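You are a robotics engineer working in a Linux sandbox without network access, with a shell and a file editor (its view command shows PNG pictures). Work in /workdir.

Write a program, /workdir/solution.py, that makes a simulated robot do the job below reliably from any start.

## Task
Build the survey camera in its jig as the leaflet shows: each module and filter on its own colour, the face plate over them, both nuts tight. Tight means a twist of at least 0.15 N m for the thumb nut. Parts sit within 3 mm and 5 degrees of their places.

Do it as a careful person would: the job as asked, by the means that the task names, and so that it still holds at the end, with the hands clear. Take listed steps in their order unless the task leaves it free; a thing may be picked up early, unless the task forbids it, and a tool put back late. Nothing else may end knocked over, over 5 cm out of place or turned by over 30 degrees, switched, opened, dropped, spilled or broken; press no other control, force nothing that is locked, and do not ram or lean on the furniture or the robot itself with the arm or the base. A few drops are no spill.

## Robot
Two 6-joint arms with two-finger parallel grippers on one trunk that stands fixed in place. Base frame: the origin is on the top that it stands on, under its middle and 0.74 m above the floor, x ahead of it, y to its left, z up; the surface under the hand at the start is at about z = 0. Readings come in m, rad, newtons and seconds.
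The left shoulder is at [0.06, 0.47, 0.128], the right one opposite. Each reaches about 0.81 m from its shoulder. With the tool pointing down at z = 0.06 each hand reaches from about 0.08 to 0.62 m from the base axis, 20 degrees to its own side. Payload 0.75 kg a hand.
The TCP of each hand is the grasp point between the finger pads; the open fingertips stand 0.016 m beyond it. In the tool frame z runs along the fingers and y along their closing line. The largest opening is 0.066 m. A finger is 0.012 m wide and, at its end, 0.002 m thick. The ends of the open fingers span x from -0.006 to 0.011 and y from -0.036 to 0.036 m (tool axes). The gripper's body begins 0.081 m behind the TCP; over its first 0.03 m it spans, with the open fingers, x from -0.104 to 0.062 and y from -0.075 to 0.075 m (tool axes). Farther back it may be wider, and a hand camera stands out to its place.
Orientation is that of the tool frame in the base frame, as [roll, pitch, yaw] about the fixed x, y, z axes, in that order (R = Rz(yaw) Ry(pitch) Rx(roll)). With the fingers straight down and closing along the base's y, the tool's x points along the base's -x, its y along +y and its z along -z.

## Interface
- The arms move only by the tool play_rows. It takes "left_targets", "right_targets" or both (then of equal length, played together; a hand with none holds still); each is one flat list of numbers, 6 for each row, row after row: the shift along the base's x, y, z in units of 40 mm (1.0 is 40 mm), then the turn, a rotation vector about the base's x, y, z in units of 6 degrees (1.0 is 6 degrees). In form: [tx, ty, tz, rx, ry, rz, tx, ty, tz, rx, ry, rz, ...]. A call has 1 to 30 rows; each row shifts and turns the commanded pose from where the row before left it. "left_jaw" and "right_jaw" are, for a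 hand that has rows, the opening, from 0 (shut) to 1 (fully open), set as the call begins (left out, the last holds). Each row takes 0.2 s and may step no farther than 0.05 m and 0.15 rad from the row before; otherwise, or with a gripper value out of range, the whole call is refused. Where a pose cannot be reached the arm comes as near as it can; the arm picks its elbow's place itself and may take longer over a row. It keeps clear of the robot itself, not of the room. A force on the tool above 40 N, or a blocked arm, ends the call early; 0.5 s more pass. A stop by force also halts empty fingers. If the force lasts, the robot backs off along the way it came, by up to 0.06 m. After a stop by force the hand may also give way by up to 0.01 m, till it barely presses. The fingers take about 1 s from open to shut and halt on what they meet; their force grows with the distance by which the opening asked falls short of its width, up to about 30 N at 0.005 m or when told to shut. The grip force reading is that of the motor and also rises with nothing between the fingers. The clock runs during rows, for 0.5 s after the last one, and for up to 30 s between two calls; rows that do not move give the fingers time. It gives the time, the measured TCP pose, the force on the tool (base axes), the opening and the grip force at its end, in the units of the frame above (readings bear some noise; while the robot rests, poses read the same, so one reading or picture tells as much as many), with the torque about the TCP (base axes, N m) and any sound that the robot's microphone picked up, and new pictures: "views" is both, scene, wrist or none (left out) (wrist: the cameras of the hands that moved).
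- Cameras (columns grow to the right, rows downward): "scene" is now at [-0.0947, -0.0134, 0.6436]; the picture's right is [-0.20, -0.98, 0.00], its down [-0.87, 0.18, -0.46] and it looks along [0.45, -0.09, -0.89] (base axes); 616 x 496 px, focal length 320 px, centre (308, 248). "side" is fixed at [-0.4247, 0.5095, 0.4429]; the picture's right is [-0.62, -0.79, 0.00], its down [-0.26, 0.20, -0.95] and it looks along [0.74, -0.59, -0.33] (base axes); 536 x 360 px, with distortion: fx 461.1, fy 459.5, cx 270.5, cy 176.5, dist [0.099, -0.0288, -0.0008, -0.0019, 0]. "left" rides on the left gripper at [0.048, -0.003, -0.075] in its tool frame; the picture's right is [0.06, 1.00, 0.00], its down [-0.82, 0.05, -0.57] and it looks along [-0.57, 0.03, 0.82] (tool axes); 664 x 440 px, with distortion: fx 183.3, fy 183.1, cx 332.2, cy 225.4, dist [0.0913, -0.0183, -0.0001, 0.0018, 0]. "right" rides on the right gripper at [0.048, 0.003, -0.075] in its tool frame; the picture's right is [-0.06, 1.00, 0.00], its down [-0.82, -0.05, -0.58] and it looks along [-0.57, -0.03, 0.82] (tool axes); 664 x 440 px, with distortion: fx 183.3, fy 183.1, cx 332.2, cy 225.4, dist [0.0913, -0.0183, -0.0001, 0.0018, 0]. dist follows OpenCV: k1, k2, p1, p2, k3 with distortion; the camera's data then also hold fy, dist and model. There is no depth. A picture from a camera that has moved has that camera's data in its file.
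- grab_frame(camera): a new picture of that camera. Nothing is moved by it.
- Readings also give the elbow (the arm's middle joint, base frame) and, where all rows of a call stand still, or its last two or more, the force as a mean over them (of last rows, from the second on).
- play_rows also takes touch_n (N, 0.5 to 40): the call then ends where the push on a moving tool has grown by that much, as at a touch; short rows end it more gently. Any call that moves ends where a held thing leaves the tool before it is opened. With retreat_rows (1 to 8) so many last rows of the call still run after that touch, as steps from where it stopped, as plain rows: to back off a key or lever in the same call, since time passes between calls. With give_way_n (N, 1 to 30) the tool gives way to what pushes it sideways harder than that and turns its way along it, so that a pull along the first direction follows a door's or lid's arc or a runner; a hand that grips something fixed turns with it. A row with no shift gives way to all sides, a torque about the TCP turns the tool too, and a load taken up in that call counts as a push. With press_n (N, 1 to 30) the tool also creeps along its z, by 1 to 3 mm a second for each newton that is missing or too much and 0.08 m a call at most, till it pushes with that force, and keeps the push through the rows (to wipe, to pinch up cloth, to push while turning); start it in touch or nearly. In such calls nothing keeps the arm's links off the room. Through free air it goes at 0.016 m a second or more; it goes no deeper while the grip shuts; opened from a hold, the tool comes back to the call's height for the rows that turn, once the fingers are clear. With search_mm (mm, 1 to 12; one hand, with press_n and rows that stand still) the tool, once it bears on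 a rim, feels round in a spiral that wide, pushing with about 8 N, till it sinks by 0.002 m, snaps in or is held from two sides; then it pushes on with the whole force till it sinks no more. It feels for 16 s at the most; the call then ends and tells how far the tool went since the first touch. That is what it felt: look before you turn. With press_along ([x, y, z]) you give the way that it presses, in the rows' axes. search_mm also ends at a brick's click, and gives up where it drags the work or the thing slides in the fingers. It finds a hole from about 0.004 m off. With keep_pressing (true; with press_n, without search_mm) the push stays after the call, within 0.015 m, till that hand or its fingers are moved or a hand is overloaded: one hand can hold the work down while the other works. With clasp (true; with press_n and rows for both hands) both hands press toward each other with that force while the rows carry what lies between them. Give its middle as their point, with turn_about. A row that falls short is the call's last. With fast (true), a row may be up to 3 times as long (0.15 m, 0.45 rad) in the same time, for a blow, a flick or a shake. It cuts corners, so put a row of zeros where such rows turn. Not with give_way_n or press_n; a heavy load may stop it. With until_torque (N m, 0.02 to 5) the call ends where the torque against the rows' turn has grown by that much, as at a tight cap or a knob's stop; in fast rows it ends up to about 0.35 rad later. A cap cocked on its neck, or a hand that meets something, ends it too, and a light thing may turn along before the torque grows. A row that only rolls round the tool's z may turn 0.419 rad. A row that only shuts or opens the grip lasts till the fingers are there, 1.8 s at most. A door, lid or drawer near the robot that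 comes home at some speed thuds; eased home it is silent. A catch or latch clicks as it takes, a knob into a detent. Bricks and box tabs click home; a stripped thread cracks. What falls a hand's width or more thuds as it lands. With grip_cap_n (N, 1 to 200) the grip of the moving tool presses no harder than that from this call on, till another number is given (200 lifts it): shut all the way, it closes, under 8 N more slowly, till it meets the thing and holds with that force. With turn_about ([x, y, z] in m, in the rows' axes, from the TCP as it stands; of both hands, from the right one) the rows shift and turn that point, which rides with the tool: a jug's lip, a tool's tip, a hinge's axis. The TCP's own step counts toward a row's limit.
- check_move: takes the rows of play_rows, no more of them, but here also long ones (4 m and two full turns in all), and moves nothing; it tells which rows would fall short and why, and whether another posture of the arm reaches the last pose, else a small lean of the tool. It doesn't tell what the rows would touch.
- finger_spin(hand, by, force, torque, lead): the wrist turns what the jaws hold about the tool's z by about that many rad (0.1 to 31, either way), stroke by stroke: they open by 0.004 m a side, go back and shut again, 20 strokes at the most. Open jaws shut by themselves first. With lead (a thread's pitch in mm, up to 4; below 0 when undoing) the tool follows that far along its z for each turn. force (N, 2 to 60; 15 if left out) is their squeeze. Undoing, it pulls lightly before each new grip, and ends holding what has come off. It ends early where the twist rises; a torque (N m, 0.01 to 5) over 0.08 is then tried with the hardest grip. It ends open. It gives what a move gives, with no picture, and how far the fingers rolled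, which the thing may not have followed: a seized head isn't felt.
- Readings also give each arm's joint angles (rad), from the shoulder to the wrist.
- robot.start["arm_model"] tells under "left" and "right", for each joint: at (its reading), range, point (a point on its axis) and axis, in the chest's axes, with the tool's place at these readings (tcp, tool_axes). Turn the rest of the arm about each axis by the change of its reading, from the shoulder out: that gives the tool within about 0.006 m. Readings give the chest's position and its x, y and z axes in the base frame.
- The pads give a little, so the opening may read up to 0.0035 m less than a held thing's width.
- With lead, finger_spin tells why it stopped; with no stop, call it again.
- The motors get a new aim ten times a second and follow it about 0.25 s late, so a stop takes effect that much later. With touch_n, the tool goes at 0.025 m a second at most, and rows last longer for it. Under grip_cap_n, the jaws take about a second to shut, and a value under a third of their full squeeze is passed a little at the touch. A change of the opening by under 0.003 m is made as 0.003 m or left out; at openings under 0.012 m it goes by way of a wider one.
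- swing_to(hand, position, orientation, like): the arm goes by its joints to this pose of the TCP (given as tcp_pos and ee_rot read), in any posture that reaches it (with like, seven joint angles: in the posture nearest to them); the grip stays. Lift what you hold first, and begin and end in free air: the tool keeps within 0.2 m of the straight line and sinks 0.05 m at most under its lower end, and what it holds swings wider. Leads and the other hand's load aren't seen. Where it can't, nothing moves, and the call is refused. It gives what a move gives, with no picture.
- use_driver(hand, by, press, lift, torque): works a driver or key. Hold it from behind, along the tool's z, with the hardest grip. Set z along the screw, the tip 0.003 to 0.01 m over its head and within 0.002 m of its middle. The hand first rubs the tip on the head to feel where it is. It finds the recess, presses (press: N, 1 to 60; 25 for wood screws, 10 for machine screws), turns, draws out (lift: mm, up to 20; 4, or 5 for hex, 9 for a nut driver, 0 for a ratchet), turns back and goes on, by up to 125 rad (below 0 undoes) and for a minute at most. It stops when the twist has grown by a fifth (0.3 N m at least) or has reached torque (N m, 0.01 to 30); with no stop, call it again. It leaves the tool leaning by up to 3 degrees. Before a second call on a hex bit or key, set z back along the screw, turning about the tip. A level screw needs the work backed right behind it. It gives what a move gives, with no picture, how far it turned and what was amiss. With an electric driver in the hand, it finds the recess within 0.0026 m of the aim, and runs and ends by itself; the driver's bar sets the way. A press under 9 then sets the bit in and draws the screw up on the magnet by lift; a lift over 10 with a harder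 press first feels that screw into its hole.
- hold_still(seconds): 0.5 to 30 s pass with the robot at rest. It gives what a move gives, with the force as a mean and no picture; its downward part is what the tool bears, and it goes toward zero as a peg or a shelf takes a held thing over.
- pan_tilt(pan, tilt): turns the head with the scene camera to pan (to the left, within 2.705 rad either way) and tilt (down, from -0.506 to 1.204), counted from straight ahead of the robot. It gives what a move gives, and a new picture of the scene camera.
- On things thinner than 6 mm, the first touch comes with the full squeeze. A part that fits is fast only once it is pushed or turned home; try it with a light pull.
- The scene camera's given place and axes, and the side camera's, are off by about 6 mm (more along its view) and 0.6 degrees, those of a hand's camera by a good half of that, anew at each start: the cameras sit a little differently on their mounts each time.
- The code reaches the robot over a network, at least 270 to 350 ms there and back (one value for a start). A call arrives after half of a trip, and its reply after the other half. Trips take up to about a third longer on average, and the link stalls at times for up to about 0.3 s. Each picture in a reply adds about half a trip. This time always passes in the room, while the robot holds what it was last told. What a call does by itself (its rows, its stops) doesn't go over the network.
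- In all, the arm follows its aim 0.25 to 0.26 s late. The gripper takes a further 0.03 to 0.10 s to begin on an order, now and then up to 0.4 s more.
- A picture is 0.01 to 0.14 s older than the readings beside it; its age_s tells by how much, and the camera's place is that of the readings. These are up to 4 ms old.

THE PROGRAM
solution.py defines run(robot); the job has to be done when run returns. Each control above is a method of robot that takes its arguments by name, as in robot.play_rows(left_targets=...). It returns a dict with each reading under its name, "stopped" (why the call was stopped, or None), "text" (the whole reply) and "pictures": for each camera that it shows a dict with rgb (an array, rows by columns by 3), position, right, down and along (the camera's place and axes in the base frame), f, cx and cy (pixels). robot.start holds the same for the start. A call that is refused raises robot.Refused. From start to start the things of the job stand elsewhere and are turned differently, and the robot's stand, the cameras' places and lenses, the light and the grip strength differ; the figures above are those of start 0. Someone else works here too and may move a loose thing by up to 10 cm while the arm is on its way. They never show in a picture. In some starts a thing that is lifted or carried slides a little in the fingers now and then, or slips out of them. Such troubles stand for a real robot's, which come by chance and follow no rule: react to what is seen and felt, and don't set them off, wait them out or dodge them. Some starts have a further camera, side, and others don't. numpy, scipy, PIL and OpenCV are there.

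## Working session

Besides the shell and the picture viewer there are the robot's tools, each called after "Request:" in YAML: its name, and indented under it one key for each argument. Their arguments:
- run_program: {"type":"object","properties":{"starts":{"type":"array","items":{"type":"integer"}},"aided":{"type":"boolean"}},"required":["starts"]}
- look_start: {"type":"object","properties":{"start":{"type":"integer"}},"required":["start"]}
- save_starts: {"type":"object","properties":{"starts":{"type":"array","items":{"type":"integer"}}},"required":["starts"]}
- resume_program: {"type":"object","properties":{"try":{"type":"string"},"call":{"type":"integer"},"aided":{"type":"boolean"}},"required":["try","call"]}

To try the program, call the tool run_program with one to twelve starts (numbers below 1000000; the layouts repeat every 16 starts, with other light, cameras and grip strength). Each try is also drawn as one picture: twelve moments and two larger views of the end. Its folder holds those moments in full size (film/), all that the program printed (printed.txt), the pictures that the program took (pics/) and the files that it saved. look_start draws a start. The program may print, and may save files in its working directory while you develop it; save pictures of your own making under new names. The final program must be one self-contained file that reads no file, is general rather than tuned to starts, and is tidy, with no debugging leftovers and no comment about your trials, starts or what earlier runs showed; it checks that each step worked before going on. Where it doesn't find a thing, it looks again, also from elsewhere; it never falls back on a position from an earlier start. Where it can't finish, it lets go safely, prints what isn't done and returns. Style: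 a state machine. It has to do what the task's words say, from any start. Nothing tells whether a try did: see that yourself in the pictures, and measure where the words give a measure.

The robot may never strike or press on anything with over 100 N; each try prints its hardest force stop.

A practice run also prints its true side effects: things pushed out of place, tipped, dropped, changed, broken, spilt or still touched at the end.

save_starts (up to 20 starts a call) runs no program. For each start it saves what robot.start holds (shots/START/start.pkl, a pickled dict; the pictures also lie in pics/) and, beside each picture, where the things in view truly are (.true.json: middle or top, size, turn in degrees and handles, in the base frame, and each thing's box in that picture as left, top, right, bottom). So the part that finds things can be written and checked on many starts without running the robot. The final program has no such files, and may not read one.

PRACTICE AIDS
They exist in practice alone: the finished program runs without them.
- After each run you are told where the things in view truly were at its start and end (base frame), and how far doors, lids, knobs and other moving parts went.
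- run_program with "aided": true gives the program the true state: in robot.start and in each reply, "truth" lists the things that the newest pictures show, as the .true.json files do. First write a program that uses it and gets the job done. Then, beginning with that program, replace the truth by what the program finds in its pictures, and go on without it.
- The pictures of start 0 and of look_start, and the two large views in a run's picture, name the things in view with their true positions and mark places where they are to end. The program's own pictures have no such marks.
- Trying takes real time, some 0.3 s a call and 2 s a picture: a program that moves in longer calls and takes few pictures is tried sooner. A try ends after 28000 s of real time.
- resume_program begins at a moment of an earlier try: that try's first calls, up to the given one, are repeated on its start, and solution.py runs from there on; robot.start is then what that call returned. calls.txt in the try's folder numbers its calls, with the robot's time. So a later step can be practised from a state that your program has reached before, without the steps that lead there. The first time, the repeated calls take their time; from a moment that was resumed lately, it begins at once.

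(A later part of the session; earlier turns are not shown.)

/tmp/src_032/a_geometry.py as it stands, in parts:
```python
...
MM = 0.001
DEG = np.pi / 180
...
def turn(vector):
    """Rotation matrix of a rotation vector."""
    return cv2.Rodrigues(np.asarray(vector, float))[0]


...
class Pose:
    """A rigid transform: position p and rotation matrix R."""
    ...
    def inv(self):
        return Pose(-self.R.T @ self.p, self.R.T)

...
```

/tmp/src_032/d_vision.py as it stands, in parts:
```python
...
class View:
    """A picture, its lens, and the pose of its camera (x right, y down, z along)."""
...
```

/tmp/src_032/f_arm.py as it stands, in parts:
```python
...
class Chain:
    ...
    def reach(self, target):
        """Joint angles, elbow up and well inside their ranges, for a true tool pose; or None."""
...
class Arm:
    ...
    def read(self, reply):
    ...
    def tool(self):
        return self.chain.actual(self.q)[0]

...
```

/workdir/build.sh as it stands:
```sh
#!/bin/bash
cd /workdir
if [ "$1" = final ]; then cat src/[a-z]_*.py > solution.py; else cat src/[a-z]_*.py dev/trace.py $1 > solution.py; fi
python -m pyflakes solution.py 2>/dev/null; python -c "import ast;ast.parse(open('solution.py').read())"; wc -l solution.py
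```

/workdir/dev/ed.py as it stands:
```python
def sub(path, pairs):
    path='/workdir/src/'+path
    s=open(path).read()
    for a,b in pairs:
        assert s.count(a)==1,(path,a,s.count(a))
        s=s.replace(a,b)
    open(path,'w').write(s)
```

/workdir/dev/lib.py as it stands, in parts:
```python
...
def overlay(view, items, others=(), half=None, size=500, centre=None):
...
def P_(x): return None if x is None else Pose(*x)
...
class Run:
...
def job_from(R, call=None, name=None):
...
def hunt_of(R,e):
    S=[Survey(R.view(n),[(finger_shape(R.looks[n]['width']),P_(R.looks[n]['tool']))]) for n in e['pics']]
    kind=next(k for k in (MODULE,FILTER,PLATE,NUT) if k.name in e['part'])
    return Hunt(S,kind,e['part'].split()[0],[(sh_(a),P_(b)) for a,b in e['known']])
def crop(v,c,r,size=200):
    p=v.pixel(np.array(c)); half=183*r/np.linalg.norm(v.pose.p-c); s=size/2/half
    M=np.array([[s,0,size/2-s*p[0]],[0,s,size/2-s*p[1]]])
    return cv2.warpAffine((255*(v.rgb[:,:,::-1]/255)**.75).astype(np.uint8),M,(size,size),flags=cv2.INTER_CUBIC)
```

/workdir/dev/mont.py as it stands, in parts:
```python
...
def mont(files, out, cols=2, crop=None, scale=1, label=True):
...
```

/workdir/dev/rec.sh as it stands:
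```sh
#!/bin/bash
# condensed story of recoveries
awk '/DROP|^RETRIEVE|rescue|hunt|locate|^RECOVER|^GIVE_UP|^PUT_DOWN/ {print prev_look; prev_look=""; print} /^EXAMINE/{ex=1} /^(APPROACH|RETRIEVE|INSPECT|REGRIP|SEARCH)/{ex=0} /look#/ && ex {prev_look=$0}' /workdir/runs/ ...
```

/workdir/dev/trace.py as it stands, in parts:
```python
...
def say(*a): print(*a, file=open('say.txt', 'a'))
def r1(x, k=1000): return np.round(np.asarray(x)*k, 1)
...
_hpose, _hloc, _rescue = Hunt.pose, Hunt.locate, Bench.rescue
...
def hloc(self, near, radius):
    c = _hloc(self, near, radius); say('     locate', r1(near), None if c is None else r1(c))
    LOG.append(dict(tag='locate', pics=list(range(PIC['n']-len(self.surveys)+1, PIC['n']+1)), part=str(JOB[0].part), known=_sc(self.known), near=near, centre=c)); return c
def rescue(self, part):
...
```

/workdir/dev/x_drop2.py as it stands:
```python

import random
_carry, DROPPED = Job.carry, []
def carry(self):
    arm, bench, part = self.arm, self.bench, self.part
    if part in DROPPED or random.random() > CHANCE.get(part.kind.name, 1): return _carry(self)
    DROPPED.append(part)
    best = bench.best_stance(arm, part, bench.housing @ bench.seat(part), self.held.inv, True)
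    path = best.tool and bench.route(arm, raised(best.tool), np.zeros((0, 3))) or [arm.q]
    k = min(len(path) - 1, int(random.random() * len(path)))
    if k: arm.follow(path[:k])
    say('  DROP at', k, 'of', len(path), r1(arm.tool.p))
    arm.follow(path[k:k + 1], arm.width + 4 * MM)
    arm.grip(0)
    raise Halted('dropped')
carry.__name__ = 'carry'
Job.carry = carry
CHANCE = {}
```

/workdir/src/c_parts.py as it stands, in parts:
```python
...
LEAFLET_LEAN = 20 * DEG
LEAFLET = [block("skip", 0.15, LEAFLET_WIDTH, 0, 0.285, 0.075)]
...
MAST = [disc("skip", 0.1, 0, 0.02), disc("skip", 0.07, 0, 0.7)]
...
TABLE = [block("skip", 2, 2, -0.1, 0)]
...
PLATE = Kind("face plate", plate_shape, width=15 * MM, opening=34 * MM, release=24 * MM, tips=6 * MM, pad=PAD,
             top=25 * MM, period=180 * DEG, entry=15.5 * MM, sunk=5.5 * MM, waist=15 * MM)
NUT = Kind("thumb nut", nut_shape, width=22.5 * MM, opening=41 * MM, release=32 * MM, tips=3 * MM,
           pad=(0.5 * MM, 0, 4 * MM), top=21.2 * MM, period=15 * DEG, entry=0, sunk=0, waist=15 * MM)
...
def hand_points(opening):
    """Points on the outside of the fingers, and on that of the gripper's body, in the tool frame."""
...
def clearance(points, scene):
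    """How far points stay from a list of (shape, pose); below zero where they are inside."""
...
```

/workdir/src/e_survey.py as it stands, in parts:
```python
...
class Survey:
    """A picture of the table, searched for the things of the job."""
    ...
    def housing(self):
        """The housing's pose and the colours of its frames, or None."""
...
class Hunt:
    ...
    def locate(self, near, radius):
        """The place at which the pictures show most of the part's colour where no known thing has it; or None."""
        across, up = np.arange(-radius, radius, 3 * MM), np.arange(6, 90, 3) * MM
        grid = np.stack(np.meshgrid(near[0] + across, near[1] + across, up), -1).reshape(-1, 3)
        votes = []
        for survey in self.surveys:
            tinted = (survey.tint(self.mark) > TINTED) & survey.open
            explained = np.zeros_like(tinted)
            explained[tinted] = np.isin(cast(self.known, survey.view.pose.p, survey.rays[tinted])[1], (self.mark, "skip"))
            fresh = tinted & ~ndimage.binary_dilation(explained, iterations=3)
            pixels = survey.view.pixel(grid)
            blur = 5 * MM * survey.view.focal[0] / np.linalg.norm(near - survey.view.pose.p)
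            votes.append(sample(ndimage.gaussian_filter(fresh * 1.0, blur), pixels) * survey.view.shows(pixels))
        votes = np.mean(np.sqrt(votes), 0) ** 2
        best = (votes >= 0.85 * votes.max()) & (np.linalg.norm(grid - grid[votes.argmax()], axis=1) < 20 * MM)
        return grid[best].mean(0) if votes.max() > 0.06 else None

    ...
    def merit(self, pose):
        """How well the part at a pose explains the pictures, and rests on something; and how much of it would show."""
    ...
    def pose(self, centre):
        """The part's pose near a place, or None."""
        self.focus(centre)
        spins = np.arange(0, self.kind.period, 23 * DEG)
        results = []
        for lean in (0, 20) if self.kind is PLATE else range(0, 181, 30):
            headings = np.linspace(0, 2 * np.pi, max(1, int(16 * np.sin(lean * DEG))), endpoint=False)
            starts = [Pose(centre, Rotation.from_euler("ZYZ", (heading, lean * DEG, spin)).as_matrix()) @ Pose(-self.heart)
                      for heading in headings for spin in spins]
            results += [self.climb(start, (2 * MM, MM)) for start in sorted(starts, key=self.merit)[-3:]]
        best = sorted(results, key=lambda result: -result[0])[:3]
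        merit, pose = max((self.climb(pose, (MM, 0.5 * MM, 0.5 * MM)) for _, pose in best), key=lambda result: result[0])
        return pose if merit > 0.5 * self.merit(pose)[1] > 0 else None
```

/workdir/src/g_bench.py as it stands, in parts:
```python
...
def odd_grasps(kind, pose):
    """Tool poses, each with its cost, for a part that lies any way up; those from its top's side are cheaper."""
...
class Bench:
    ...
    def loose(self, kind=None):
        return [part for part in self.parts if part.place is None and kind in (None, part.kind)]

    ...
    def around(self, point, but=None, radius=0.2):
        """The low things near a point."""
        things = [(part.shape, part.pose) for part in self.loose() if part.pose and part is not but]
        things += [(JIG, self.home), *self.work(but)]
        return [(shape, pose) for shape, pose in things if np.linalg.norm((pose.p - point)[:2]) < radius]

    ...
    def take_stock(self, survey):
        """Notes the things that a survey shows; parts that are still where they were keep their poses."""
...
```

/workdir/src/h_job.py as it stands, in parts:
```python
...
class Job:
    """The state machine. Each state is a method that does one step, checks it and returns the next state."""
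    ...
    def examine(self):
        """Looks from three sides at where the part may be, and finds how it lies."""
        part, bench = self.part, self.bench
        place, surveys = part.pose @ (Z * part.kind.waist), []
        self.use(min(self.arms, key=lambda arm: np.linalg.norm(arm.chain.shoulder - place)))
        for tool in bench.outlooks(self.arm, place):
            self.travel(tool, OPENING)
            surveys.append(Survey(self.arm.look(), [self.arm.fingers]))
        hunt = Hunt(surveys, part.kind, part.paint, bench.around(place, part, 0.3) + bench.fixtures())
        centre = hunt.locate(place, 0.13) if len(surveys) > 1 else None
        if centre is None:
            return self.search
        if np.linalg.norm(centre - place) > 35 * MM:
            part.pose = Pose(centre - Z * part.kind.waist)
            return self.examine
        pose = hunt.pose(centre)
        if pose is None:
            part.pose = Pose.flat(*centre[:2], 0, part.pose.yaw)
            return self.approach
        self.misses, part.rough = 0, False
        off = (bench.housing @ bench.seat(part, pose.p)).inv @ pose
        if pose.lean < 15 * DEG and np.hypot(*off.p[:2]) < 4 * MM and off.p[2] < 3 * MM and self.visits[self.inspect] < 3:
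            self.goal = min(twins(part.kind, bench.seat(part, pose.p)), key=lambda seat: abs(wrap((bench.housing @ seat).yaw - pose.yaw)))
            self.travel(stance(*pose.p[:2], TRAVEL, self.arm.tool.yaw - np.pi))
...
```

```bash
cd /workdir/dev && cat > t8.py <<'EOF'
from lib import *
ims=[]
for name in ('035_start88','035_start87','035_start89','035_start90'):
    R=Run(name)
    for e in R.L:
        if e['tag']!='locate' or e['centre'] is not None or len(e['pics'])<2: continue
        snap=[x for x in R.L if x['tag']=='state'][-1]['snap']
        H=hunt_of(R,e)
        H.known=H.known+[(MAST,Pose()),(LEAFLET,P_(snap['leaflet'])@Pose(R=turn(Y*LEAFLET_LEAN)))]
        c=H.locate(e['near'],.13)
        if c is None: print(name,'none'); continue
        p=H.pose(c); print(name,e['part'],c,p and (p.p,p.lean/DEG,H.merit(p)))
        ims+=[crop(s.view,c,.06,250) for s in H.surveys]; ims+=[ims[0]*0]*(3-len(H.surveys))
mont(ims,'/workdir/view/a.png',6)
EOF
python t8.py
```

```text
035_start88 red lens filter [0.2621 0.0468 0.0378] (array([0.2633, 0.0426, 0.0317]), np.float64(5.204820342609977), (np.float64(144.7441353302833), np.float64(177.5225369336722)))
035_start88 red lens filter [0.2624 0.0469 0.0385] (array([0.2596, 0.0429, 0.0459]), np.float64(154.7233537646797), (np.float64(135.65104843595125), np.float64(180.51701939551526)))
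035_start87 black face plate [ 0.1596 -0.0472  0.0765] (array([ 0.1621, -0.0439,  0.0315]), np.float64(11.559448989638085), (np.float64(225.88457950887238), np.float64(300.31632946959434)))
035_start87 black face plate [ 0.1503 -0.0425  0.0166] (array([ 0.1634, -0.043 ,  0.0155]), np.float64(19.388613787262774), (np.float64(635.3328791941108), np.float64(685.901774738182)))
035_start89 red lens filter [0.167  0.0691 0.081 ] None
035_start89 red lens filter [0.1573 0.0709 0.0764] None
035_start90 blue lens filter [0.1685 0.1333 0.0863] None
035_start90 blue lens filter [0.1685 0.1327 0.0858] None
```

View /workdir/view/a.png

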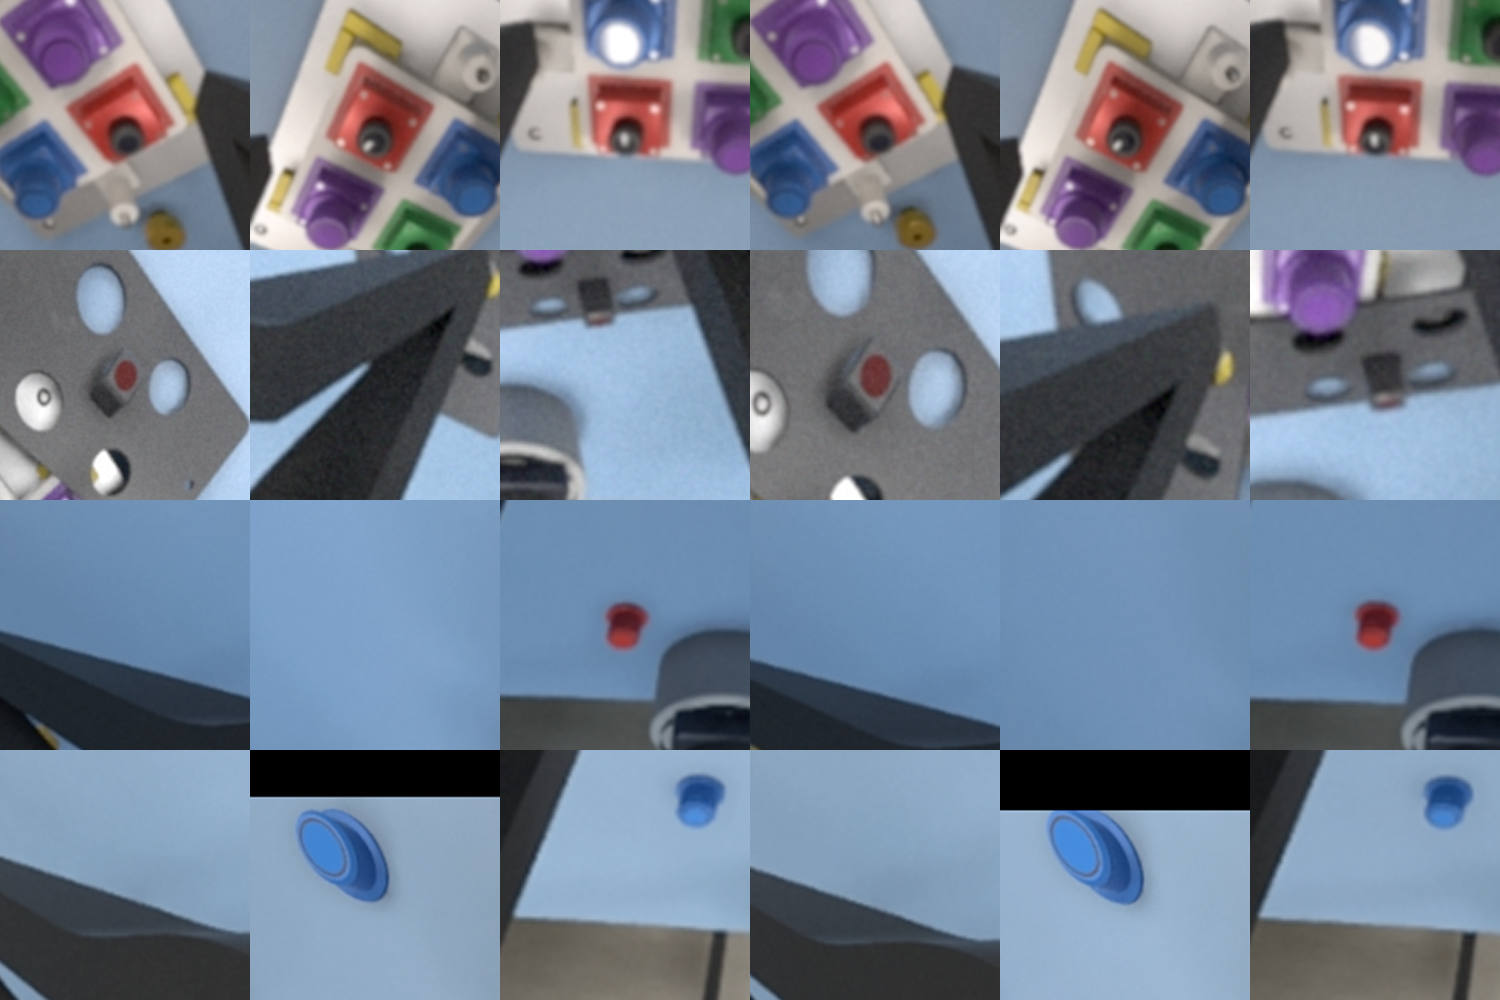

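```bash
cd /workdir/dev && grep -h " hunt" ../runs/035_*/say.txt | sed -E 's/.*clear., (np.float64\()?([-0-9.]+)\)?, array\((.*)\)\)/\2 \3/' | sort -n | awk '{printf "%s | ", $0}'; cat > /tmp/p2.py <<'EOF'
import sys; sys.path.insert(0,'/workdir/dev')
from ed import sub
sub('e_survey.py',[
('''        """The place at which the pictures show most of the part's colour where no known thing has it; or None."""''',
 '''        """The place at which the pictures show most of the part's colour where no known thing has it, and how much."""'''),
("""        votes = np.mean(np.sqrt(votes), 0) ** 2
""","""        votes = np.mean(np.sqrt(votes), 0) ** 2 * (1 - grid[:, 2])
"""),
("""        return grid[best].mean(0) if votes.max() > 0.06 else None""","""        return grid[best].mean(0), votes.max()"""),
("""        return pose if merit > 0.5 * self.merit(pose)[1] > 0 else None""",
"""        possible = clearance(pose @ self.points, self.supports) > -5 * MM
        return pose if possible and merit > 0.5 * self.merit(pose)[1] > 0 else None"""),
])
sub('h_job.py',[
("""        centre = hunt.locate(place, 0.13) if len(surveys) > 1 else None
        if centre is None:
            return self.search
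        if np.linalg.norm(centre - place) > 35 * MM:
            part.pose = Pose(centre - Z * part.kind.waist)
            return self.examine
""","""        centre, strength = hunt.locate(place, 0.13) if len(surveys) > 1 else (place, 0)
        if strength > 0.06 and np.linalg.norm(centre - place) > 35 * MM:
            part.pose = Pose(centre - Z * part.kind.waist)
            return self.examine
        if strength < 0.2:
            return self.search
"""),
])
EOF
python /tmp/p2.py; python - <<'EOF'
s=open('/workdir/dev/trace.py').read()
s=s.replace("c = _hloc(self, near, radius); say('     locate', r1(near), None if c is None else r1(c))","c, v = _hloc(self, near, radius); say('     locate', r1(near), r1(c), round(v, 2))").replace("near=near, centre=c)); return c","near=near, centre=c)); return c, v")
open('/workdir/dev/trace.py','w').write(s)
EOF
sed -i 's/c=H.locate(e\[.near.\],.13)/c,v=H.locate(e["near"],.13); print(v)/' t8.py; python t8.py; cat sv.py | head -40
```

```text
-3.8 [639., 716.] | -1.5 [ 872., 1075.] | -1.5 [ 986., 1027.] | -1.5 [1084., 1130.] | -1.5 [1096., 1240.] | -1.4 [ 706., 1014.] | -1.4 [1020., 1128.] | -1.2 [ 933., 1205.] | -1.2 [1003., 1225.] | -1.2 [1018., 1053.] | -1.1 [1042., 1105.] | -0.9 [947., 987.] | -0.8 [1039., 1186.] | -0.7 [ 948., 1050.] | -0.6 [1182., 1221.] | -0.5 [706., 865.] | -0.5 [910., 986.] | -0.4 [ 655., 1024.] | -0.4 [1020., 1189.] | -0.3 [1243., 1319.] | -0.3 [720., 825.] | -0.2 [ 944., 1066.] | -0.1 [ 808., 1042.] | -0.1 [ 867., 1050.] | -0.1 [ 930., 1047.] | -0.1 [ 940., 1092.] |      hunt None |      hunt None |      hunt None |      hunt None | 0.0 [ 840., 1176.] | 0.1 [927., 954.] | 0.2 [1068., 1167.] | 0.3 [ 917., 1070.] | 0.4 [ 653., 1026.] | 0.5 [1029., 1205.] | 0.5 [1037., 1072.] | 0.6 [585., 761.] | 0.7 [ 903.,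 1072.] | 0.7 [768., 867.] | 0.9 [ 659., 1024.] | 1.0 [ 857., 1027.] | 1.1 [1024., 1234.] | 1.3 [ 787., 1017.] | 1.3 [ 823., 1033.] | 1.4 [ 866., 1035.] | 1.4 [ 923., 1085.] | 1.4 [1055., 1159.] | 1.5 [ 768., 1225.] | 1.5 [ 952., 1105.] | 0.12672942160915826
035_start88 red lens filter [0.2621 0.0468 0.0378] None
0.12519094186859944
035_start88 red lens filter [0.2624 0.0471 0.038 ] None
0.07735965804932533
035_start87 black face plate [ 0.1504 -0.0431  0.0178] (array([ 0.1625, -0.0438,  0.0188]), np.float64(16.44833948503792), (np.float64(629.2107738392982), np.float64(706.7161992359003)))
0.07851002989028154
035_start87 black face plate [ 0.1503 -0.0425  0.0159] (array([ 0.1638, -0.0434,  0.0154]), np.float64(20.29360083186623), (np.float64(636.251680543433), np.float64(675.568252896972)))
0.05943779311389784
035_start89 red lens filter [0.1585 0.0704 0.0757] None
0.059501958449815484
035_start89 red lens filter [0.1573 0.0709 0.0763] None
0.09660911028448309
035_start90 blue lens filter [0.1685 0.1333 0.0863] None
0.10011535917506255
035_start90 blue lens filter [0.1685 0.1327 0.0858] None
from lib import *
import time
for d in sorted(glob.glob('/workdir/runs/019*')+glob.glob('/workdir/runs/020*')):
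    L=load(os.path.basename(d)); S=Survey(View(L[0]['pictures']['scene'])); T=layout(int(d[-2:]))
    le=S.leaflet(); h=S.housing(); P=S.plate(np.ones(GROUND.shape[:2],bool))
    known=[(JIG+[block('',.106,.106,0,RIM+.003)],h[0]),(plate_shape(),P),([block('',.3,.44,0,.002,.15)],le)]
    print(d[-2:],end=' ')
    for c in COLOURS+('gold',):
        out=[]
        for p in S.patches(c,known):
            t=min(T,key=lambda t:np.linalg.norm((t['centre']-p.place)[:2])); e=np.linalg.norm((t['centre']-p.place)[:2])
            nm=t['name'].split()[-1][:1] if e<.03 and (c in t['name'] or c=='gold' and 'nut' in t['name']) else 'XX%s'%p.place[:2].round(2)
            out.append(f'{nm} {p.area*1e6:.0f} {p.dark:.2f}')
        print(c[:1].upper(),';'.join(out),end='|')
    print()
```

```bash
cd /workdir/dev && cat > t9.py <<'EOF'
from lib import *
dirs=[d for d in sorted(glob.glob('/workdir/runs/03[0-5]*')) if os.path.exists(d+'/log.pkl')][int(sys.argv[1])::2]
for d in dirs:
    R=Run(os.path.basename(d))
    E=[e for e in R.L if e['tag']=='scene']; F=sorted((f for f in glob.glob(R.dir+'/pics/*scene.png') if not os.path.basename(f).startswith('000_')),key=lambda f:int(os.path.basename(f).split('_')[0]))
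    if not E or len(E)!=len(F): continue
    pic=dict(rgb=np.zeros((2,2,3)),f=1,cx=0,cy=0,right=X,down=Y,along=Z,position=(0,0,0))
    class Rb: start=dict(R.L[0]['start'],pictures=dict(left=pic,right=pic))
    b=Job(Rb).bench; e,f=E[0],F[0]
    extra=[]
    _p=Survey.patches
    def pp(self,paint,known):
        r=_p(self,paint,known); extra.append((paint[0],len(r))); return r
    Survey.patches=pp
    b.take_stock(Survey(View(dict(e['picture'],rgb=cv2.imread(f)[:,:,::-1])))); Survey.patches=_p
    bad=[]
    for p in b.parts:
        name=p.kind.name if p.kind in (PLATE,NUT) else str(p)
        T=[t for t in e['truth'] if t['name']==name]
        if p.pose is None: bad.append((name,None)); continue
        er=min([np.linalg.norm(p.pose.p[:2]-t['centre'][:2]) for t in T],default=9)
        if er>.022: bad.append((name,round(er,3)))
    print(os.path.basename(d),[x for x in extra if x[1]!=2],bad,flush=True)
EOF
(python t9.py 0 > /tmp/o1.txt 2>&1 & python t9.py 1 > /tmp/o2.txt 2>&1; wait); cat /tmp/o1.txt /tmp/o2.txt
```

```text
031_start63 [] []
031_start65 [('g', 3)] [('red camera module', np.float64(0.025)), ('green camera module', np.float64(0.029)), ('purple camera module', np.float64(0.026)), ('thumb nut', np.float64(0.027))]
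031_start72 [] []
031_start76 [('g', 3)] []
032_start67 [] []
032_start69 [] []
032_start79 [] []
032_start81 [] []
033_start83 [] []
033_start85 [] []
034_start87 [] []
034_start89 [] []
035_start87 [] []
035_start89 [] []
031_start64 [] []
031_start66 [] []
031_start74 [] []
031_start77 [] []
032_start68 [] []
032_start70 [] []
032_start80 [] []
032_start82 [] []
033_start84 [] [('blue camera module', np.float64(0.022))]
033_start86 [] []
034_start88 [] []
034_start90 [] [('purple camera module', np.float64(0.027))]
035_start88 [] []
035_start90 [] [('purple camera module', np.float64(0.027))]
```

```bash
cd /workdir/dev && sed -e "s/^dirs=.*/dirs=glob.glob('\/workdir\/runs\/031_start65')+glob.glob('\/workdir\/runs\/031_start76')/" -e "s/extra.append((paint\[0\],len(r)))/extra.append((paint,len(r),[(x.place[:2].round(3),round(x.area*1e6)) for x in r]))/" t9.py > t10.py && python t10.py; cd ..; ./build.sh dev/x_drop2.py; sed -i 's/^CHANCE = {}/CHANCE = {"camera module": 0.15, "lens filter": 0.25}/' dev/x_drop2.py; ./build.sh dev/x_drop2.py; tail -3 solution.py
```

```text
031_start65 [('gold', 3, [(array([0.092, 0.116]), 462), (array([0.354, 0.369]), 317), (array([0.406, 0.08 ]), 189)])] [('red camera module', np.float64(0.025)), ('green camera module', np.float64(0.029)), ('purple camera module', np.float64(0.026)), ('thumb nut', np.float64(0.027))]
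031_start76 [('gold', 3, [(array([0.354, 0.461]), 331), (array([0.414, 0.38 ]), 302), (array([0.298, 0.173]), 252)])] []
1990 solution.py
1990 solution.py
carry.__name__ = 'carry'
Job.carry = carry
CHANCE = {"camera module": 0.15, "lens filter": 0.25}
```

```bash
cd /workdir/dev && cat > t11.py <<'EOF'
from lib import *
ims=[]
for n,c in (('031_start65',(.406,.08,.012)),('031_start76',(.298,.173,.012))):
    R=Run(n)
    E=[e for e in R.L if e['tag']=='scene']; F=sorted((f for f in glob.glob(R.dir+'/pics/*scene.png') if not os.path.basename(f).startswith('000_')),key=lambda f:int(os.path.basename(f).split('_')[0]))
    v=View(dict(E[0]['picture'],rgb=cv2.imread(F[0])[:,:,::-1])); ims.append(crop(v,np.array(c),.2,500))
    h=Survey(v).housing()[0]; print(h.inv@np.array(c))
mont(ims,'/workdir/view/a.png',2)
EOF
python t11.py
```

```text
[ 0.098 -0.045  0.012]
[0.012 0.147 0.012]
```

View /workdir/view/a.png

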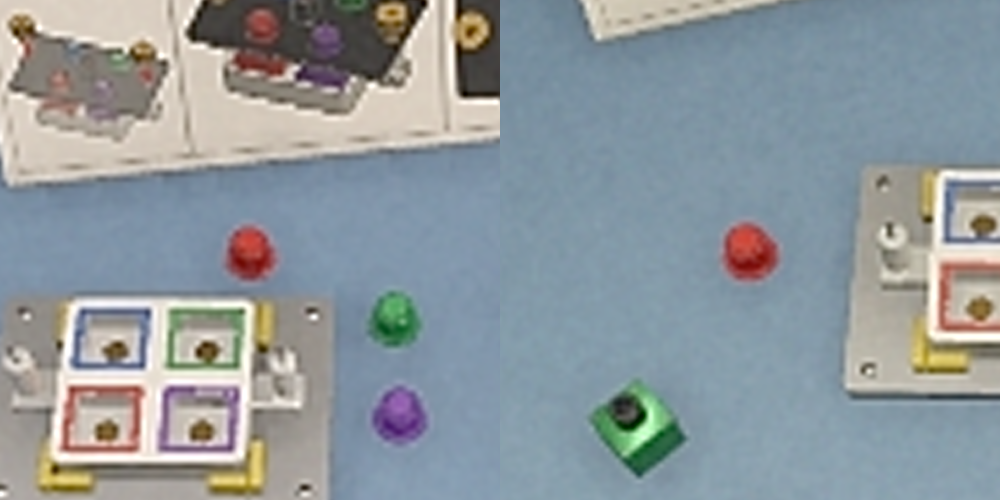

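Request:
run_program:
  starts: [91,92,93,94]
  aided: true

```text
start 91: the program ran to its end; ended at 1001 s after 375 calls; force stops 0; side effects: none; picture: runs/036_start91/film.png
truly, at the start (base frame, m): blue camera module middle [0.225, 0.234, 0.02], turned 21.0 degrees; blue lens filter middle [0.329, 0.022, 0.009], turned -63.0 degrees; green camera module middle [0.352, 0.365, 0.02], turned -71.0 degrees; green lens filter middle [0.106, -0.139, 0.009], turned 101.0 degrees; red camera module middle [0.317, 0.135, 0.02], turned -67.0 degrees; red lens filter middle [0.125, 0.009, 0.009], turned -58.0 degrees; purple camera module middle [0.173, 0.23, 0.02], turned 93.0 degrees; purple lens filter middle [0.375, -0.146, 0.009], turned -82.0 degrees; face plate middle [0.226, -0.197, 0.013], turned 91.0 degrees; thumb nut middle [0.354, 0.264, 0.011], turned 97.0 degrees; thumb nut middle [0.044, 0.256, 0.011], turned -12.0 degrees; tablet computer middle [0.613, -0.5, 0.004], turned -86.0 degrees; leaflet middle [0.555, 0.067, 0.133], turned -75.0 degrees; torch middle [0.613, 0.54, 0.022], turned -94.0 degrees; camera housing middle [0.238, 0.02, 0.032], turned -90.0 degrees
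truly, at the end (base frame, m): blue camera module middle [0.263, 0.044, 0.036], turned 180.0 degrees; blue lens filter middle [0.264, 0.044, 0.052], turned 147.0 degrees; green camera module middle [0.263, -0.005, 0.036], turned 180.0 degrees; green lens filter middle [0.263, -0.005, 0.052], turned 12.0 degrees; red camera module middle [0.214, 0.044, 0.036], turned -90.0 degrees; red lens filter middle [0.214, 0.044, 0.052], turned 2.0 degrees; purple camera module middle [0.214, -0.005, 0.036], turned 0.0 degrees; purple lens filter middle [0.214, -0.004, 0.052], turned -71.0 degrees; face plate middle [0.366, -0.258, 0.013], turned 0.0 degrees; thumb nut middle [0.354, 0.264, 0.011], turned 97.0 degrees; thumb nut middle [0.044, 0.256, 0.011], turned -12.0 degrees; torch middle [0.613, 0.54, 0.022], turned -94.0 degrees; tablet computer middle [0.613, -0.5, 0.004], turned -86.0 degrees
Stopped: the black face plate was not found. Not done: black face plate, gold thumb nut, gold thumb nut
visits to trouble states: {'search': 12, 'recover': 2, 'retrieve': 1, 'put_down': 1}

start 92: the program ran to its end; ended at 1662 s after 637 calls; force stops 0; side effects: none; picture: runs/036_start92/film.png
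truly, at the start (base frame, m): blue camera module middle [0.126, 0.145, 0.02], turned 153.0 degrees; blue lens filter middle [0.375, -0.151, 0.009], turned -45.0 degrees; green camera module middle [0.196, 0.208, 0.02], turned 45.0 degrees; green lens filter middle [0.214, -0.19, 0.009], turned -114.0 degrees; red camera module middle [0.272, 0.34, 0.02], turned 47.0 degrees; red lens filter middle [0.301, 0.168, 0.009], turned 36.0 degrees; purple camera module middle [0.026, 0.214, 0.02], turned -50.0 degrees; purple lens filter middle [0.316, -0.109, 0.009], turned 9.0 degrees; face plate middle [0.315, -0.357, 0.013], turned -120.0 degrees; thumb nut middle [0.348, 0.446, 0.011], turned 168.0 degrees; thumb nut middle [0.408, 0.368, 0.011], turned 86.0 degrees; camera housing middle [0.288, 0.02, 0.032], turned -90.0 degrees; leaflet middle [0.596, 0.099, 0.133], turned -73.0 degrees; torch middle [0.663, 0.54, 0.022], turned -94.0 degrees
truly, at the end (base frame, m): blue camera module middle [0.313, 0.044, 0.036], turned 180.0 degrees; blue lens filter middle [0.313, 0.044, 0.052], turned 43.0 degrees; green camera module middle [0.312, -0.005, 0.036], turned 90.0 degrees; green lens filter middle [0.312, -0.005, 0.052], turned 35.0 degrees; red camera module middle [0.263, 0.045, 0.036], turned 179.0 degrees; red lens filter middle [0.263, 0.045, 0.052], turned 95.0 degrees; purple camera module middle [0.262, -0.005, 0.036], turned -1.0 degrees; purple lens filter middle [0.262, -0.004, 0.052], turned 128.0 degrees; face plate middle [0.288, 0.02, 0.058], turned -91.0 degrees; thumb nut middle [0.289, 0.088, 0.06], turned 59.0 degrees; thumb nut middle [0.287, -0.048, 0.06], turned -62.0 degrees; torch middle [0.663, 0.54, 0.022], turned -94.0 degrees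; tablet computer middle [0.663, -0.5, 0.004], turned -86.0 degrees
The survey camera is built and both nuts are tight.
visits to trouble states: {'recover': 3, 'search': 5, 'retrieve': 8, 'put_down': 7}

start 93: the program ran to its end; ended at 922 s after 358 calls; force stops 0; side effects: none; picture: runs/036_start93/film.png
truly, at the start (base frame, m): blue camera module middle [0.293, 0.197, 0.02], turned 65.0 degrees; blue lens filter middle [0.169, 0.035, 0.009], turned -119.0 degrees; green camera module middle [0.389, 0.065, 0.02], turned -144.0 degrees; green lens filter middle [0.261, -0.222, 0.009], turned -10.0 degrees; red camera module middle [0.288, 0.311, 0.02], turned 29.0 degrees; red lens filter middle [0.267, -0.136, 0.009], turned -144.0 degrees; purple camera module middle [0.149, 0.299, 0.02], turned 50.0 degrees; purple lens filter middle [0.197, -0.09, 0.009], turned -132.0 degrees; face plate middle [0.377, -0.376, 0.013], turned 48.0 degrees; thumb nut middle [0.181, 0.103, 0.011], turned 70.0 degrees; thumb nut middle [0.139, 0.15, 0.011], turned 149.0 degrees; camera housing middle [0.288, 0.02, 0.032], turned -90.0 degrees; leaflet middle [0.577, 0.069, 0.133], turned -94.0 degrees
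truly, at the end (base frame, m): blue camera module middle [0.313, 0.044, 0.036], turned 179.0 degrees; blue lens filter middle [0.313, 0.044, 0.052], turned 0.0 degrees; green camera module middle [0.313, -0.006, 0.036], turned -90.0 degrees; green lens filter middle [0.312, -0.006, 0.052], turned 138.0 degrees; red camera module middle [0.263, 0.046, 0.036], turned 179.0 degrees; red lens filter middle [0.263, 0.046, 0.052], turned 135.0 degrees; purple camera module middle [0.263, -0.004, 0.036], turned 0.0 degrees; purple lens filter middle [0.263, -0.004, 0.052], turned -120.0 degrees; face plate middle [0.371, -0.348, 0.013], turned 51.0 degrees; thumb nut middle [0.181, 0.103, 0.011], turned 70.0 degrees; thumb nut middle [0.139, 0.15, 0.011], turned 149.0 degrees; torch middle [0.663, 0.54, 0.022], turned -94.0 degrees; tablet computer middle [0.663, -0.5, 0.004], turned -86.0 degrees
Stopped: the black face plate was not found. Not done: black face plate, gold thumb nut, gold thumb nut
visits to trouble states: {'search': 9, 'recover': 2, 'retrieve': 1, 'put_down': 1}

start 94: the program ran to its end; ended at 151 s after 52 calls; force stops 0; side effects: none; picture: runs/036_start94/film.png
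truly, at the start (base frame, m): blue camera module middle [0.35, 0.368, 0.02], turned -69.0 degrees; blue lens filter middle [0.37, -0.329, 0.009], turned -42.0 degrees; green camera module middle [0.395, -0.036, 0.02], turned 77.0 degrees; green lens filter middle [0.345, -0.186, 0.009], turned 19.0 degrees; red camera module middle [0.3, 0.251, 0.02], turned -172.0 degrees; red lens filter middle [0.375, 0.169, 0.009], turned -94.0 degrees; purple camera module middle [0.302, 0.191, 0.02], turned -115.0 degrees; purple lens filter middle [0.183, -0.039, 0.009], turned -124.0 degrees; face plate middle [0.185, -0.242, 0.013], turned 114.0 degrees; thumb nut middle [0.109, 0.178, 0.011], turned 35.0 degrees; thumb nut middle [0.209, 0.415, 0.011], turned 27.0 degrees; tablet computer middle [0.663, -0.45, 0.004], turned -86.0 degrees; torch middle [0.663, 0.59, 0.022], turned -94.0 degrees; power bank middle [0.663, -0.77, 0.008], turned -94.0 degrees
truly, at the end (base frame, m): blue camera module middle [0.317, 0.149, 0.023], turned -2.0 degrees; blue lens filter middle [0.37, -0.329, 0.009], turned -42.0 degrees; green camera module middle [0.395, -0.036, 0.02], turned 77.0 degrees; green lens filter middle [0.345, -0.186, 0.009], turned 19.0 degrees; red camera module middle [0.3, 0.251, 0.02], turned -172.0 degrees; red lens filter middle [0.375, 0.169, 0.009], turned -94.0 degrees; purple camera module middle [0.301, 0.192, 0.02], turned -118.0 degrees; purple lens filter middle [0.183, -0.039, 0.009], turned -124.0 degrees; face plate middle [0.185, -0.242, 0.013], turned 114.0 degrees; thumb nut middle [0.109, 0.178, 0.011], turned 35.0 degrees; thumb nut middle [0.209, 0.415, 0.011], turned 27.0 degrees; tablet computer middle [0.663, -0.45, 0.004], turned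 -86.0 degrees; torch middle [0.663, 0.59, 0.022], turned -94.0 degrees; camera housing middle [0.288, 0.07, 0.032], turned -90.0 degrees
Stopped: no hand can get at the blue camera module. Not done: red camera module, green camera module, blue camera module, purple camera module, red lens filter, green lens filter, blue lens filter, purple lens filter, black face plate, gold thumb nut, gold thumb nut
visits to trouble states: {'recover': 1, 'search': 1, 'retrieve': 1}
```

```bash
cd /workdir/dev && for s in 91 93 94; do echo == $s; ./rec.sh 036_start$s | tail -32; done
```

```text
== 91
 look#22 c66 t=169.9 truth [([303, 209, 20], 16.0, 0)]
 locate [293.2 194.6 14. ] [297.2 198.6 8.7] 0.92
 hunt (([296.7, 198.1, 19.6]), 'lean', 0, 'clear', np.float64(1.2), ([ 934., 1061.]))
 DROP at 2 of 8 [ 330.2 -126.1 108. ]
 look#71 c221 t=514.8 truth [([335, -112, 9], -77.0, 0)]
 locate [ 321.4 -121.8 10.5] [ 327.8 -122.8 10.2] 0.97
 hunt (([ 327.8, -122.8, 8.6]), 'lean', 2, 'clear', np.float64(-1.0), ([ 980., 1019.]))
 DROP at 3 of 8 [ 221.8 -121.4 105.1]
 look#83 c267 t=625.2 truth [([233, -130, 36], 92.0, 18)]
 locate [231.1 8.3 64.8] [ 212.1 -121.7 87. ] 0.03
 look#91 c286 t=688.9 truth [([233, -130, 36], 92.0, 18)]
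 locate [ 228. -144. 15.] [ 226.3 -145.3 46.3] 0.39
 hunt (([ 227.2, -141.6, 33.9]), 'lean', 17, 'clear', np.float64(-1.5), ([847., 858.]))
RETRIEVE black face plate right c286 t=688.9 
 rescue 0.3 ('right', ([ 227.1, -139.1, 47.3]), 'tilt', 0, 'to axis', 17)
PUT_DOWN black face plate right c291 t=707.8 
 look#95 c304 t=747.5 truth [([366, -258, 13], 0.0, 0)]
 locate [ 360. -270. 15.] [ 359.2 -269.9 23.1] 0.16
 look#98 c312 t=777.3 truth [([366, -258, 13], 0.0, 0)]
 locate [ 354. -267. 15.] [ 359.4 -269.6 22.9] 0.16
 look#101 c319 t=803.2 truth [([366, -258, 13], 0.0, 0)]
 locate [231.1 8.3 64.8] [ 107.9 -114.8 12.9] 0.0
 look#110 c339 t=871.4 truth [([366, -258, 13], 0.0, 0)]
 locate [ 360. -270. 15.] [ 359.7 -269.5 22. ] 0.16
 look#113 c347 t=901.0 truth [([366, -258, 13], 0.0, 0)]
 locate [ 354. -267. 15.] [ 359.4 -269.6 22.9] 0.16
 look#116 c354 t=927.0 truth [([366, -258, 13], 0.0, 0)]
 locate [231.1 8.3 64.8] [ 107.9 -114.8 12.9] 0.0
 look#125 c374 t=995.2 truth [([366, -258, 13], 0.0, 0)]
 locate [ 360. -270. 15.] [ 359.6 -269.7 22.9] 0.16
GIVE_UP black face plate right c374 t=995.2 the black face plate was not found
== 93
 look#52 c162 t=379.4 truth [([172, -31, 9], -140.0, 0)]
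 locate [160.6 -33. 10.5] [165.6 -35.8 11.3] 0.97
 hunt (([164.6, -34.9, 10.3]), 'lean', 6, 'clear', np.float64(-0.3), ([952., 994.]))
 DROP at 0 of 28 [ 263.3 -142.3 107.4]
 look#71 c229 t=527.9 truth [([281, -117, 13], 80.0, 105)]
 locate [ 273.3 -120.5 10.5] [ 274.5 -118.5 13.9] 0.95
 hunt (([ 273.5, -119.8, 12.6]), 'lean', 104, 'clear', np.float64(0.5), ([ 915., 1000.]))
RETRIEVE red lens filter right c229 t=527.9 
 rescue 10.5 ('right', ([ 271.9, -122.1, 23.7]), 'tilt', 24, 'to axis', 80)
PUT_DOWN red lens filter right c236 t=549.4 
 look#75 c251 t=600.9 truth [([350, -121, 9], 129.0, 0)]
 locate [ 326.2 -115. 17. ] [ 343.1 -123.9 10.4] 0.97
 hunt (([ 343.6, -123.9, 9.9]), 'lean', 2, 'clear', np.float64(0.3), ([1151., 1161.]))
 DROP at 1 of 14 [ 367.2 -353.2 107.9]
 look#87 c295 t=701.6 truth [([371, -348, 13], 51.0, 0)]
 locate [ 360. -354. 15.] [ 363.8 -350.7 25.5] 0.17
 look#90 c302 t=728.0 truth [([371, -348, 13], 51.0, 0)]
 locate [280.8 16.7 65.1] [ 157.6 -106.5 12.9] 0.0
 look#99 c322 t=794.7 truth [([371, -348, 13], 51.0, 0)]
 locate [ 363. -351. 15.] [ 363.7 -350.5 24.6] 0.16
 look#102 c330 t=824.0 truth [([371, -348, 13], 51.0, 0)]
 locate [ 360. -354. 15.] [ 363.6 -350.6 25.2] 0.17
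 look#105 c337 t=850.0 truth [([371, -348, 13], 51.0, 0)]
 locate [280.8 16.7 65.1] [ 157.6 -106.5 12.9] 0.0
 look#114 c357 t=916.5 truth [([371, -348, 13], 51.0, 0)]
 locate [ 363. -351. 15.] [ 364.3 -350.5 24.4] 0.16
GIVE_UP black face plate right c357 t=916.5 the black face plate was not found
== 94
 DROP at 9 of 10 [309.4 134.3 107.4]
 look#14 c51 t=136.0 truth [([317, 149, 23], -2.0, 90)]
 locate [325.3 168.2 14. ] [311.3 152.3 20.7] 0.86
 hunt (([311.3, 155.2, 23.9]), 'lean', 93, 'clear', np.float64(-0.8), ([ 897., 1116.]))
RETRIEVE blue camera module left c51 t=136.0 
 rescue inf None
GIVE_UP blue camera module left c51 t=136.0 no hand can get at the blue camera module
```

```bash
cd /workdir/dev && ./rec.sh 036_start92 | tail -70
```

```text
 DROP at 12 of 13 [292.8 -0. 100.7]
 look#71 c234 t=533.4 truth [([288, 20, 59], -90.0, 0)]
 locate [292.9 25.8 64.7] [293.2 26.1 70.5] 0.36
 hunt (([294. , 25.1, 59.5]), 'lean', 1, 'clear', np.float64(-1.1), ([654., 728.]))
 DROP at 0 of 1 [412.4 373.9 107.3]
 look#77 c261 t=608.8 truth [([348, 446, 11], 168.0, 0), ([449, 342, 11], 38.0, 180)]
 locate [451.5 348.8 15. ] [455.3 348.1 10.6] 0.94
 hunt (([455.2, 347.5, 12.4]), 'lean', 176, 'clear', np.float64(1.1), ([ 944., 1023.]))
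RETRIEVE gold thumb nut left c261 t=608.8 
 rescue 22.1 ('left', ([462.1, 354.6, 17.2]), 'tilt', 40, 'to axis', 137)
PUT_DOWN gold thumb nut left c266 t=628.9 
 look#81 c280 t=678.0 truth [([348, 446, 11], 168.0, 0), ([456, 328, 12], 172.0, 90)]
 locate [462.6 330.2 11.8] [461.4 331.1 13.1] 0.93
 hunt (([462.2, 333.4, 11.9]), 'lean', 96, 'clear', np.float64(-0.8), ([792., 907.]))
RETRIEVE gold thumb nut left c280 t=678.0 
 rescue 17.5 ('left', ([455.6, 325.3, 26.4]), 'tilt', 31, 'to axis', 89)
PUT_DOWN gold thumb nut left c287 t=700.8 
 look#85 c300 t=738.6 truth [([348, 446, 11], 168.0, 0), ([445, 304, 12], 3.0, 90)]
 locate [451.9 320.7 16. ] [451.1 308.9 12.8] 0.89
 hunt (([451.8, 310.2, 12.8]), 'lean', 89, 'clear', np.float64(1.2), ([745., 879.]))
RETRIEVE gold thumb nut left c300 t=738.6 
 rescue 17.7 ('left', ([446.5, 308.4, 28.4]), 'tilt', 30, 'to axis', 89)
 look#88 c315 t=791.2 truth [([348, 446, 11], 168.0, 0), ([451, 305, 12], 7.0, 90)]
 locate [452.3 305.8 12.8] [456.8 309.6 11. ] 0.85
 hunt (([458.6, 307.7, 14. ]), 'lean', 116, 'clear', np.float64(-1.1), ([710., 783.]))
RETRIEVE gold thumb nut left c315 t=791.2 
 rescue 19.3 ('left', ([451.6, 317.1, 25.8]), 'tilt', 35, 'to axis', 95)
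 look#91 c329 t=844.0 truth [([348, 446, 11], 168.0, 0), ([449, 303, 12], 20.0, 90)]
 locate [455. 309.4 12. ] [455.1 308.5 10.8] 0.85
 hunt (([454.8, 308.6, 13. ]), 'lean', 94, 'clear', np.float64(0.8), ([680., 793.]))
RETRIEVE gold thumb nut left c329 t=844.0 
 rescue 19.7 ('left', ([451.7, 301. , 28.5]), 'tilt', 31, 'to axis', 103)
PUT_DOWN gold thumb nut left c334 t=863.7 
 look#95 c348 t=906.5 truth [([348, 446, 11], 168.0, 0), ([188, 10, 12], 135.0, 90)]
 locate [189.1 7.9 14.5] [193.4 17. 12.8] 0.91
 hunt (([192.2, 15.9, 12.1]), 'lean', 97, 'clear', np.float64(-0.4), ([718., 808.]))
RETRIEVE gold thumb nut left c348 t=906.5 
 rescue 10.5 ('left', ([194.1, 17.8, 23. ]), 'tilt', 8, 'to axis', 89)
PUT_DOWN gold thumb nut left c354 t=925.9 
 look#99 c368 t=970.5 truth [([348, 446, 11], 168.0, 0), ([183, 68, 12], 153.0, 90)]
 locate [184.1 69.9 15.4] [188.8 76.2 13.1] 0.91
 hunt (([187.8, 74.1, 12.8]), 'lean', 96, 'clear', np.float64(0.3), ([728., 826.]))
RETRIEVE gold thumb nut left c368 t=970.5 
 rescue 9.2 ('left', ([190.5, 79.3, 23.7]), 'tilt', 24, 'to axis', 72)
PUT_DOWN gold thumb nut left c373 t=989.1 
 look#103 c387 t=1033.4 truth [([348, 446, 11], 168.0, 0), ([174, 113, 11], -29.0, 0)]
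 locate [174.8 114.8 16.5] [179.8 118.5 16.5] 0.94
 hunt (([180.3, 118.9, 13.3]), 'lean', 15, 'clear', np.float64(1.3), ([698., 792.]))
PUT_DOWN gold thumb nut left c398 t=1060.4 
 look#110 c413 t=1106.7 truth [([348, 446, 11], 168.0, 0), ([146, 83, 11], -61.0, 0)]
 locate [150. 90. 15.] [151.5 88.9 16.7] 0.95
 hunt (([151.9, 89.2, 13.5]), 'lean', 14, 'clear', np.float64(1.5), ([693., 769.]))
 look#131 c519 t=1359.6 truth [([397, 382, 11], 178.0, 0), ([288, -48, 60], -62.0, 0)]
 locate [405.6 394.2 15. ] [403.5 387.9 16.7] 0.94
 hunt (([403.6, 388. , 12.4]), 'lean', 3, 'clear', np.float64(1.6), ([ 952., 1034.]))
 DROP at 7 of 11 [331.6 199.8 108.7]
 look#136 c541 t=1420.5 truth [([301, 196, 12], 86.0, 90), ([288, -48, 60], -62.0, 0)]
 locate [304.5 203.1 15. ] [305.3 202.1 13.1] 0.92
 hunt (([307.6, 201.9, 12.1]), 'lean', 91, 'clear', np.float64(0.2), ([788., 870.]))
RETRIEVE gold thumb nut left c541 t=1420.5 
 rescue 8.0 ('left', ([295.7, 203.1, 20.7]), 'tilt', 24, 'to axis', 67)
PUT_DOWN gold thumb nut left c546 t=1437.9 
 look#140 c560 t=1482.5 truth [([294, 234, 11], 170.0, 0), ([288, -48, 60], -62.0, 0)]
 locate [295.5 239.5 16.4] [299.7 240.1 16.8] 0.94
 hunt (([300. , 240.1, 12.5]), 'lean', 6, 'clear', np.float64(1.3), ([796., 870.]))
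```

```bash
cd /workdir/dev && cat > t12.py <<'EOF'
from lib import *
R=Run('036_start94'); j=job_from(R,name='retrieve'); b=j.bench; part=j.part
e=[e for e in R.L if e['tag']=='hunt'][-1]; H=hunt_of(R,e)
mont([crop(s.view,e['centre'],.07,400) for s in H.surveys]+[overlay(s.view,[(H.shape,part.pose)]+[(p.shape,p.pose) for p in b.loose() if p is not part and np.linalg.norm(p.pose.p-part.pose.p)<.07],size=400) for s in H.surveys],'/workdir/view/a.png',3)
print(part.pose.R, [(str(p),p.pose.p,p.rough,p.pose.yaw/DEG) for p in b.loose() if np.linalg.norm(p.pose.p-part.pose.p)<.1])
low=b.around(part.pose.p, part) + [(TABLE, Pose((0, 0, -MM)))]
for op in (.047,.040,.036):
    f,body=hand_points(op); res=[]
    for g in odd_grasps(part.kind,part.pose):
        res.append((round(clearance(g.tool@f,low)*1000,1),round(g.cost,1),[a.chain.reach(g.tool) is not None for a in j.arms]))
    print(op,sorted(res)[::-1][:8])
EOF
python t12.py
```

```text
[[-0.992  -0.1266  0.    ]
 [-0.0076  0.0594  0.9982]
 [-0.1264  0.9902 -0.0599]] [('blue camera module', array([0.3113, 0.1368, 0.025 ]), False, np.float64(-179.56226689386065)), ('purple camera module', array([0.2947, 0.1974, 0.    ]), True, np.float64(0.0)), ('red lens filter', array([0.3622, 0.1743, 0.    ]), True, np.float64(0.0))]
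0.047 [(np.float64(-4.3), np.float64(17.3), [True, True]), (np.float64(-4.3), np.float64(16.3), [True, True]), (np.float64(-4.3), np.float64(15.3), [True, True]), (np.float64(-4.3), np.float64(14.3), [True, True]), (np.float64(-4.4), np.float64(19.2), [True, True]), (np.float64(-4.4), np.float64(18.2), [True, True]), (np.float64(-4.4), np.float64(17.2), [True, True]), (np.float64(-4.4), np.float64(16.2), [True, True])]
0.04 [(np.float64(-2.6), np.float64(6.8), [False, False]), (np.float64(-2.6), np.float64(5.8), [False, False]), (np.float64(-2.6), np.float64(4.8), [False, False]), (np.float64(-2.6), np.float64(3.8), [False, False]), (np.float64(-2.9), np.float64(6.8), [False, False]), (np.float64(-2.9), np.float64(5.8), [False, False]), (np.float64(-2.9), np.float64(4.8), [False, False]), (np.float64(-2.9), np.float64(3.8), [False, False])]
0.036 [(np.float64(-1.0), np.float64(6.8), [False, False]), (np.float64(-1.0), np.float64(5.8), [False, False]), (np.float64(-1.0), np.float64(4.8), [False, False]), (np.float64(-1.0), np.float64(3.8), [False, False]), (np.float64(-1.4), np.float64(6.8), [False, False]), (np.float64(-1.4), np.float64(5.8), [False, False]), (np.float64(-1.4), np.float64(4.8), [False, False]), (np.float64(-1.4), np.float64(3.8), [False, False])]
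```

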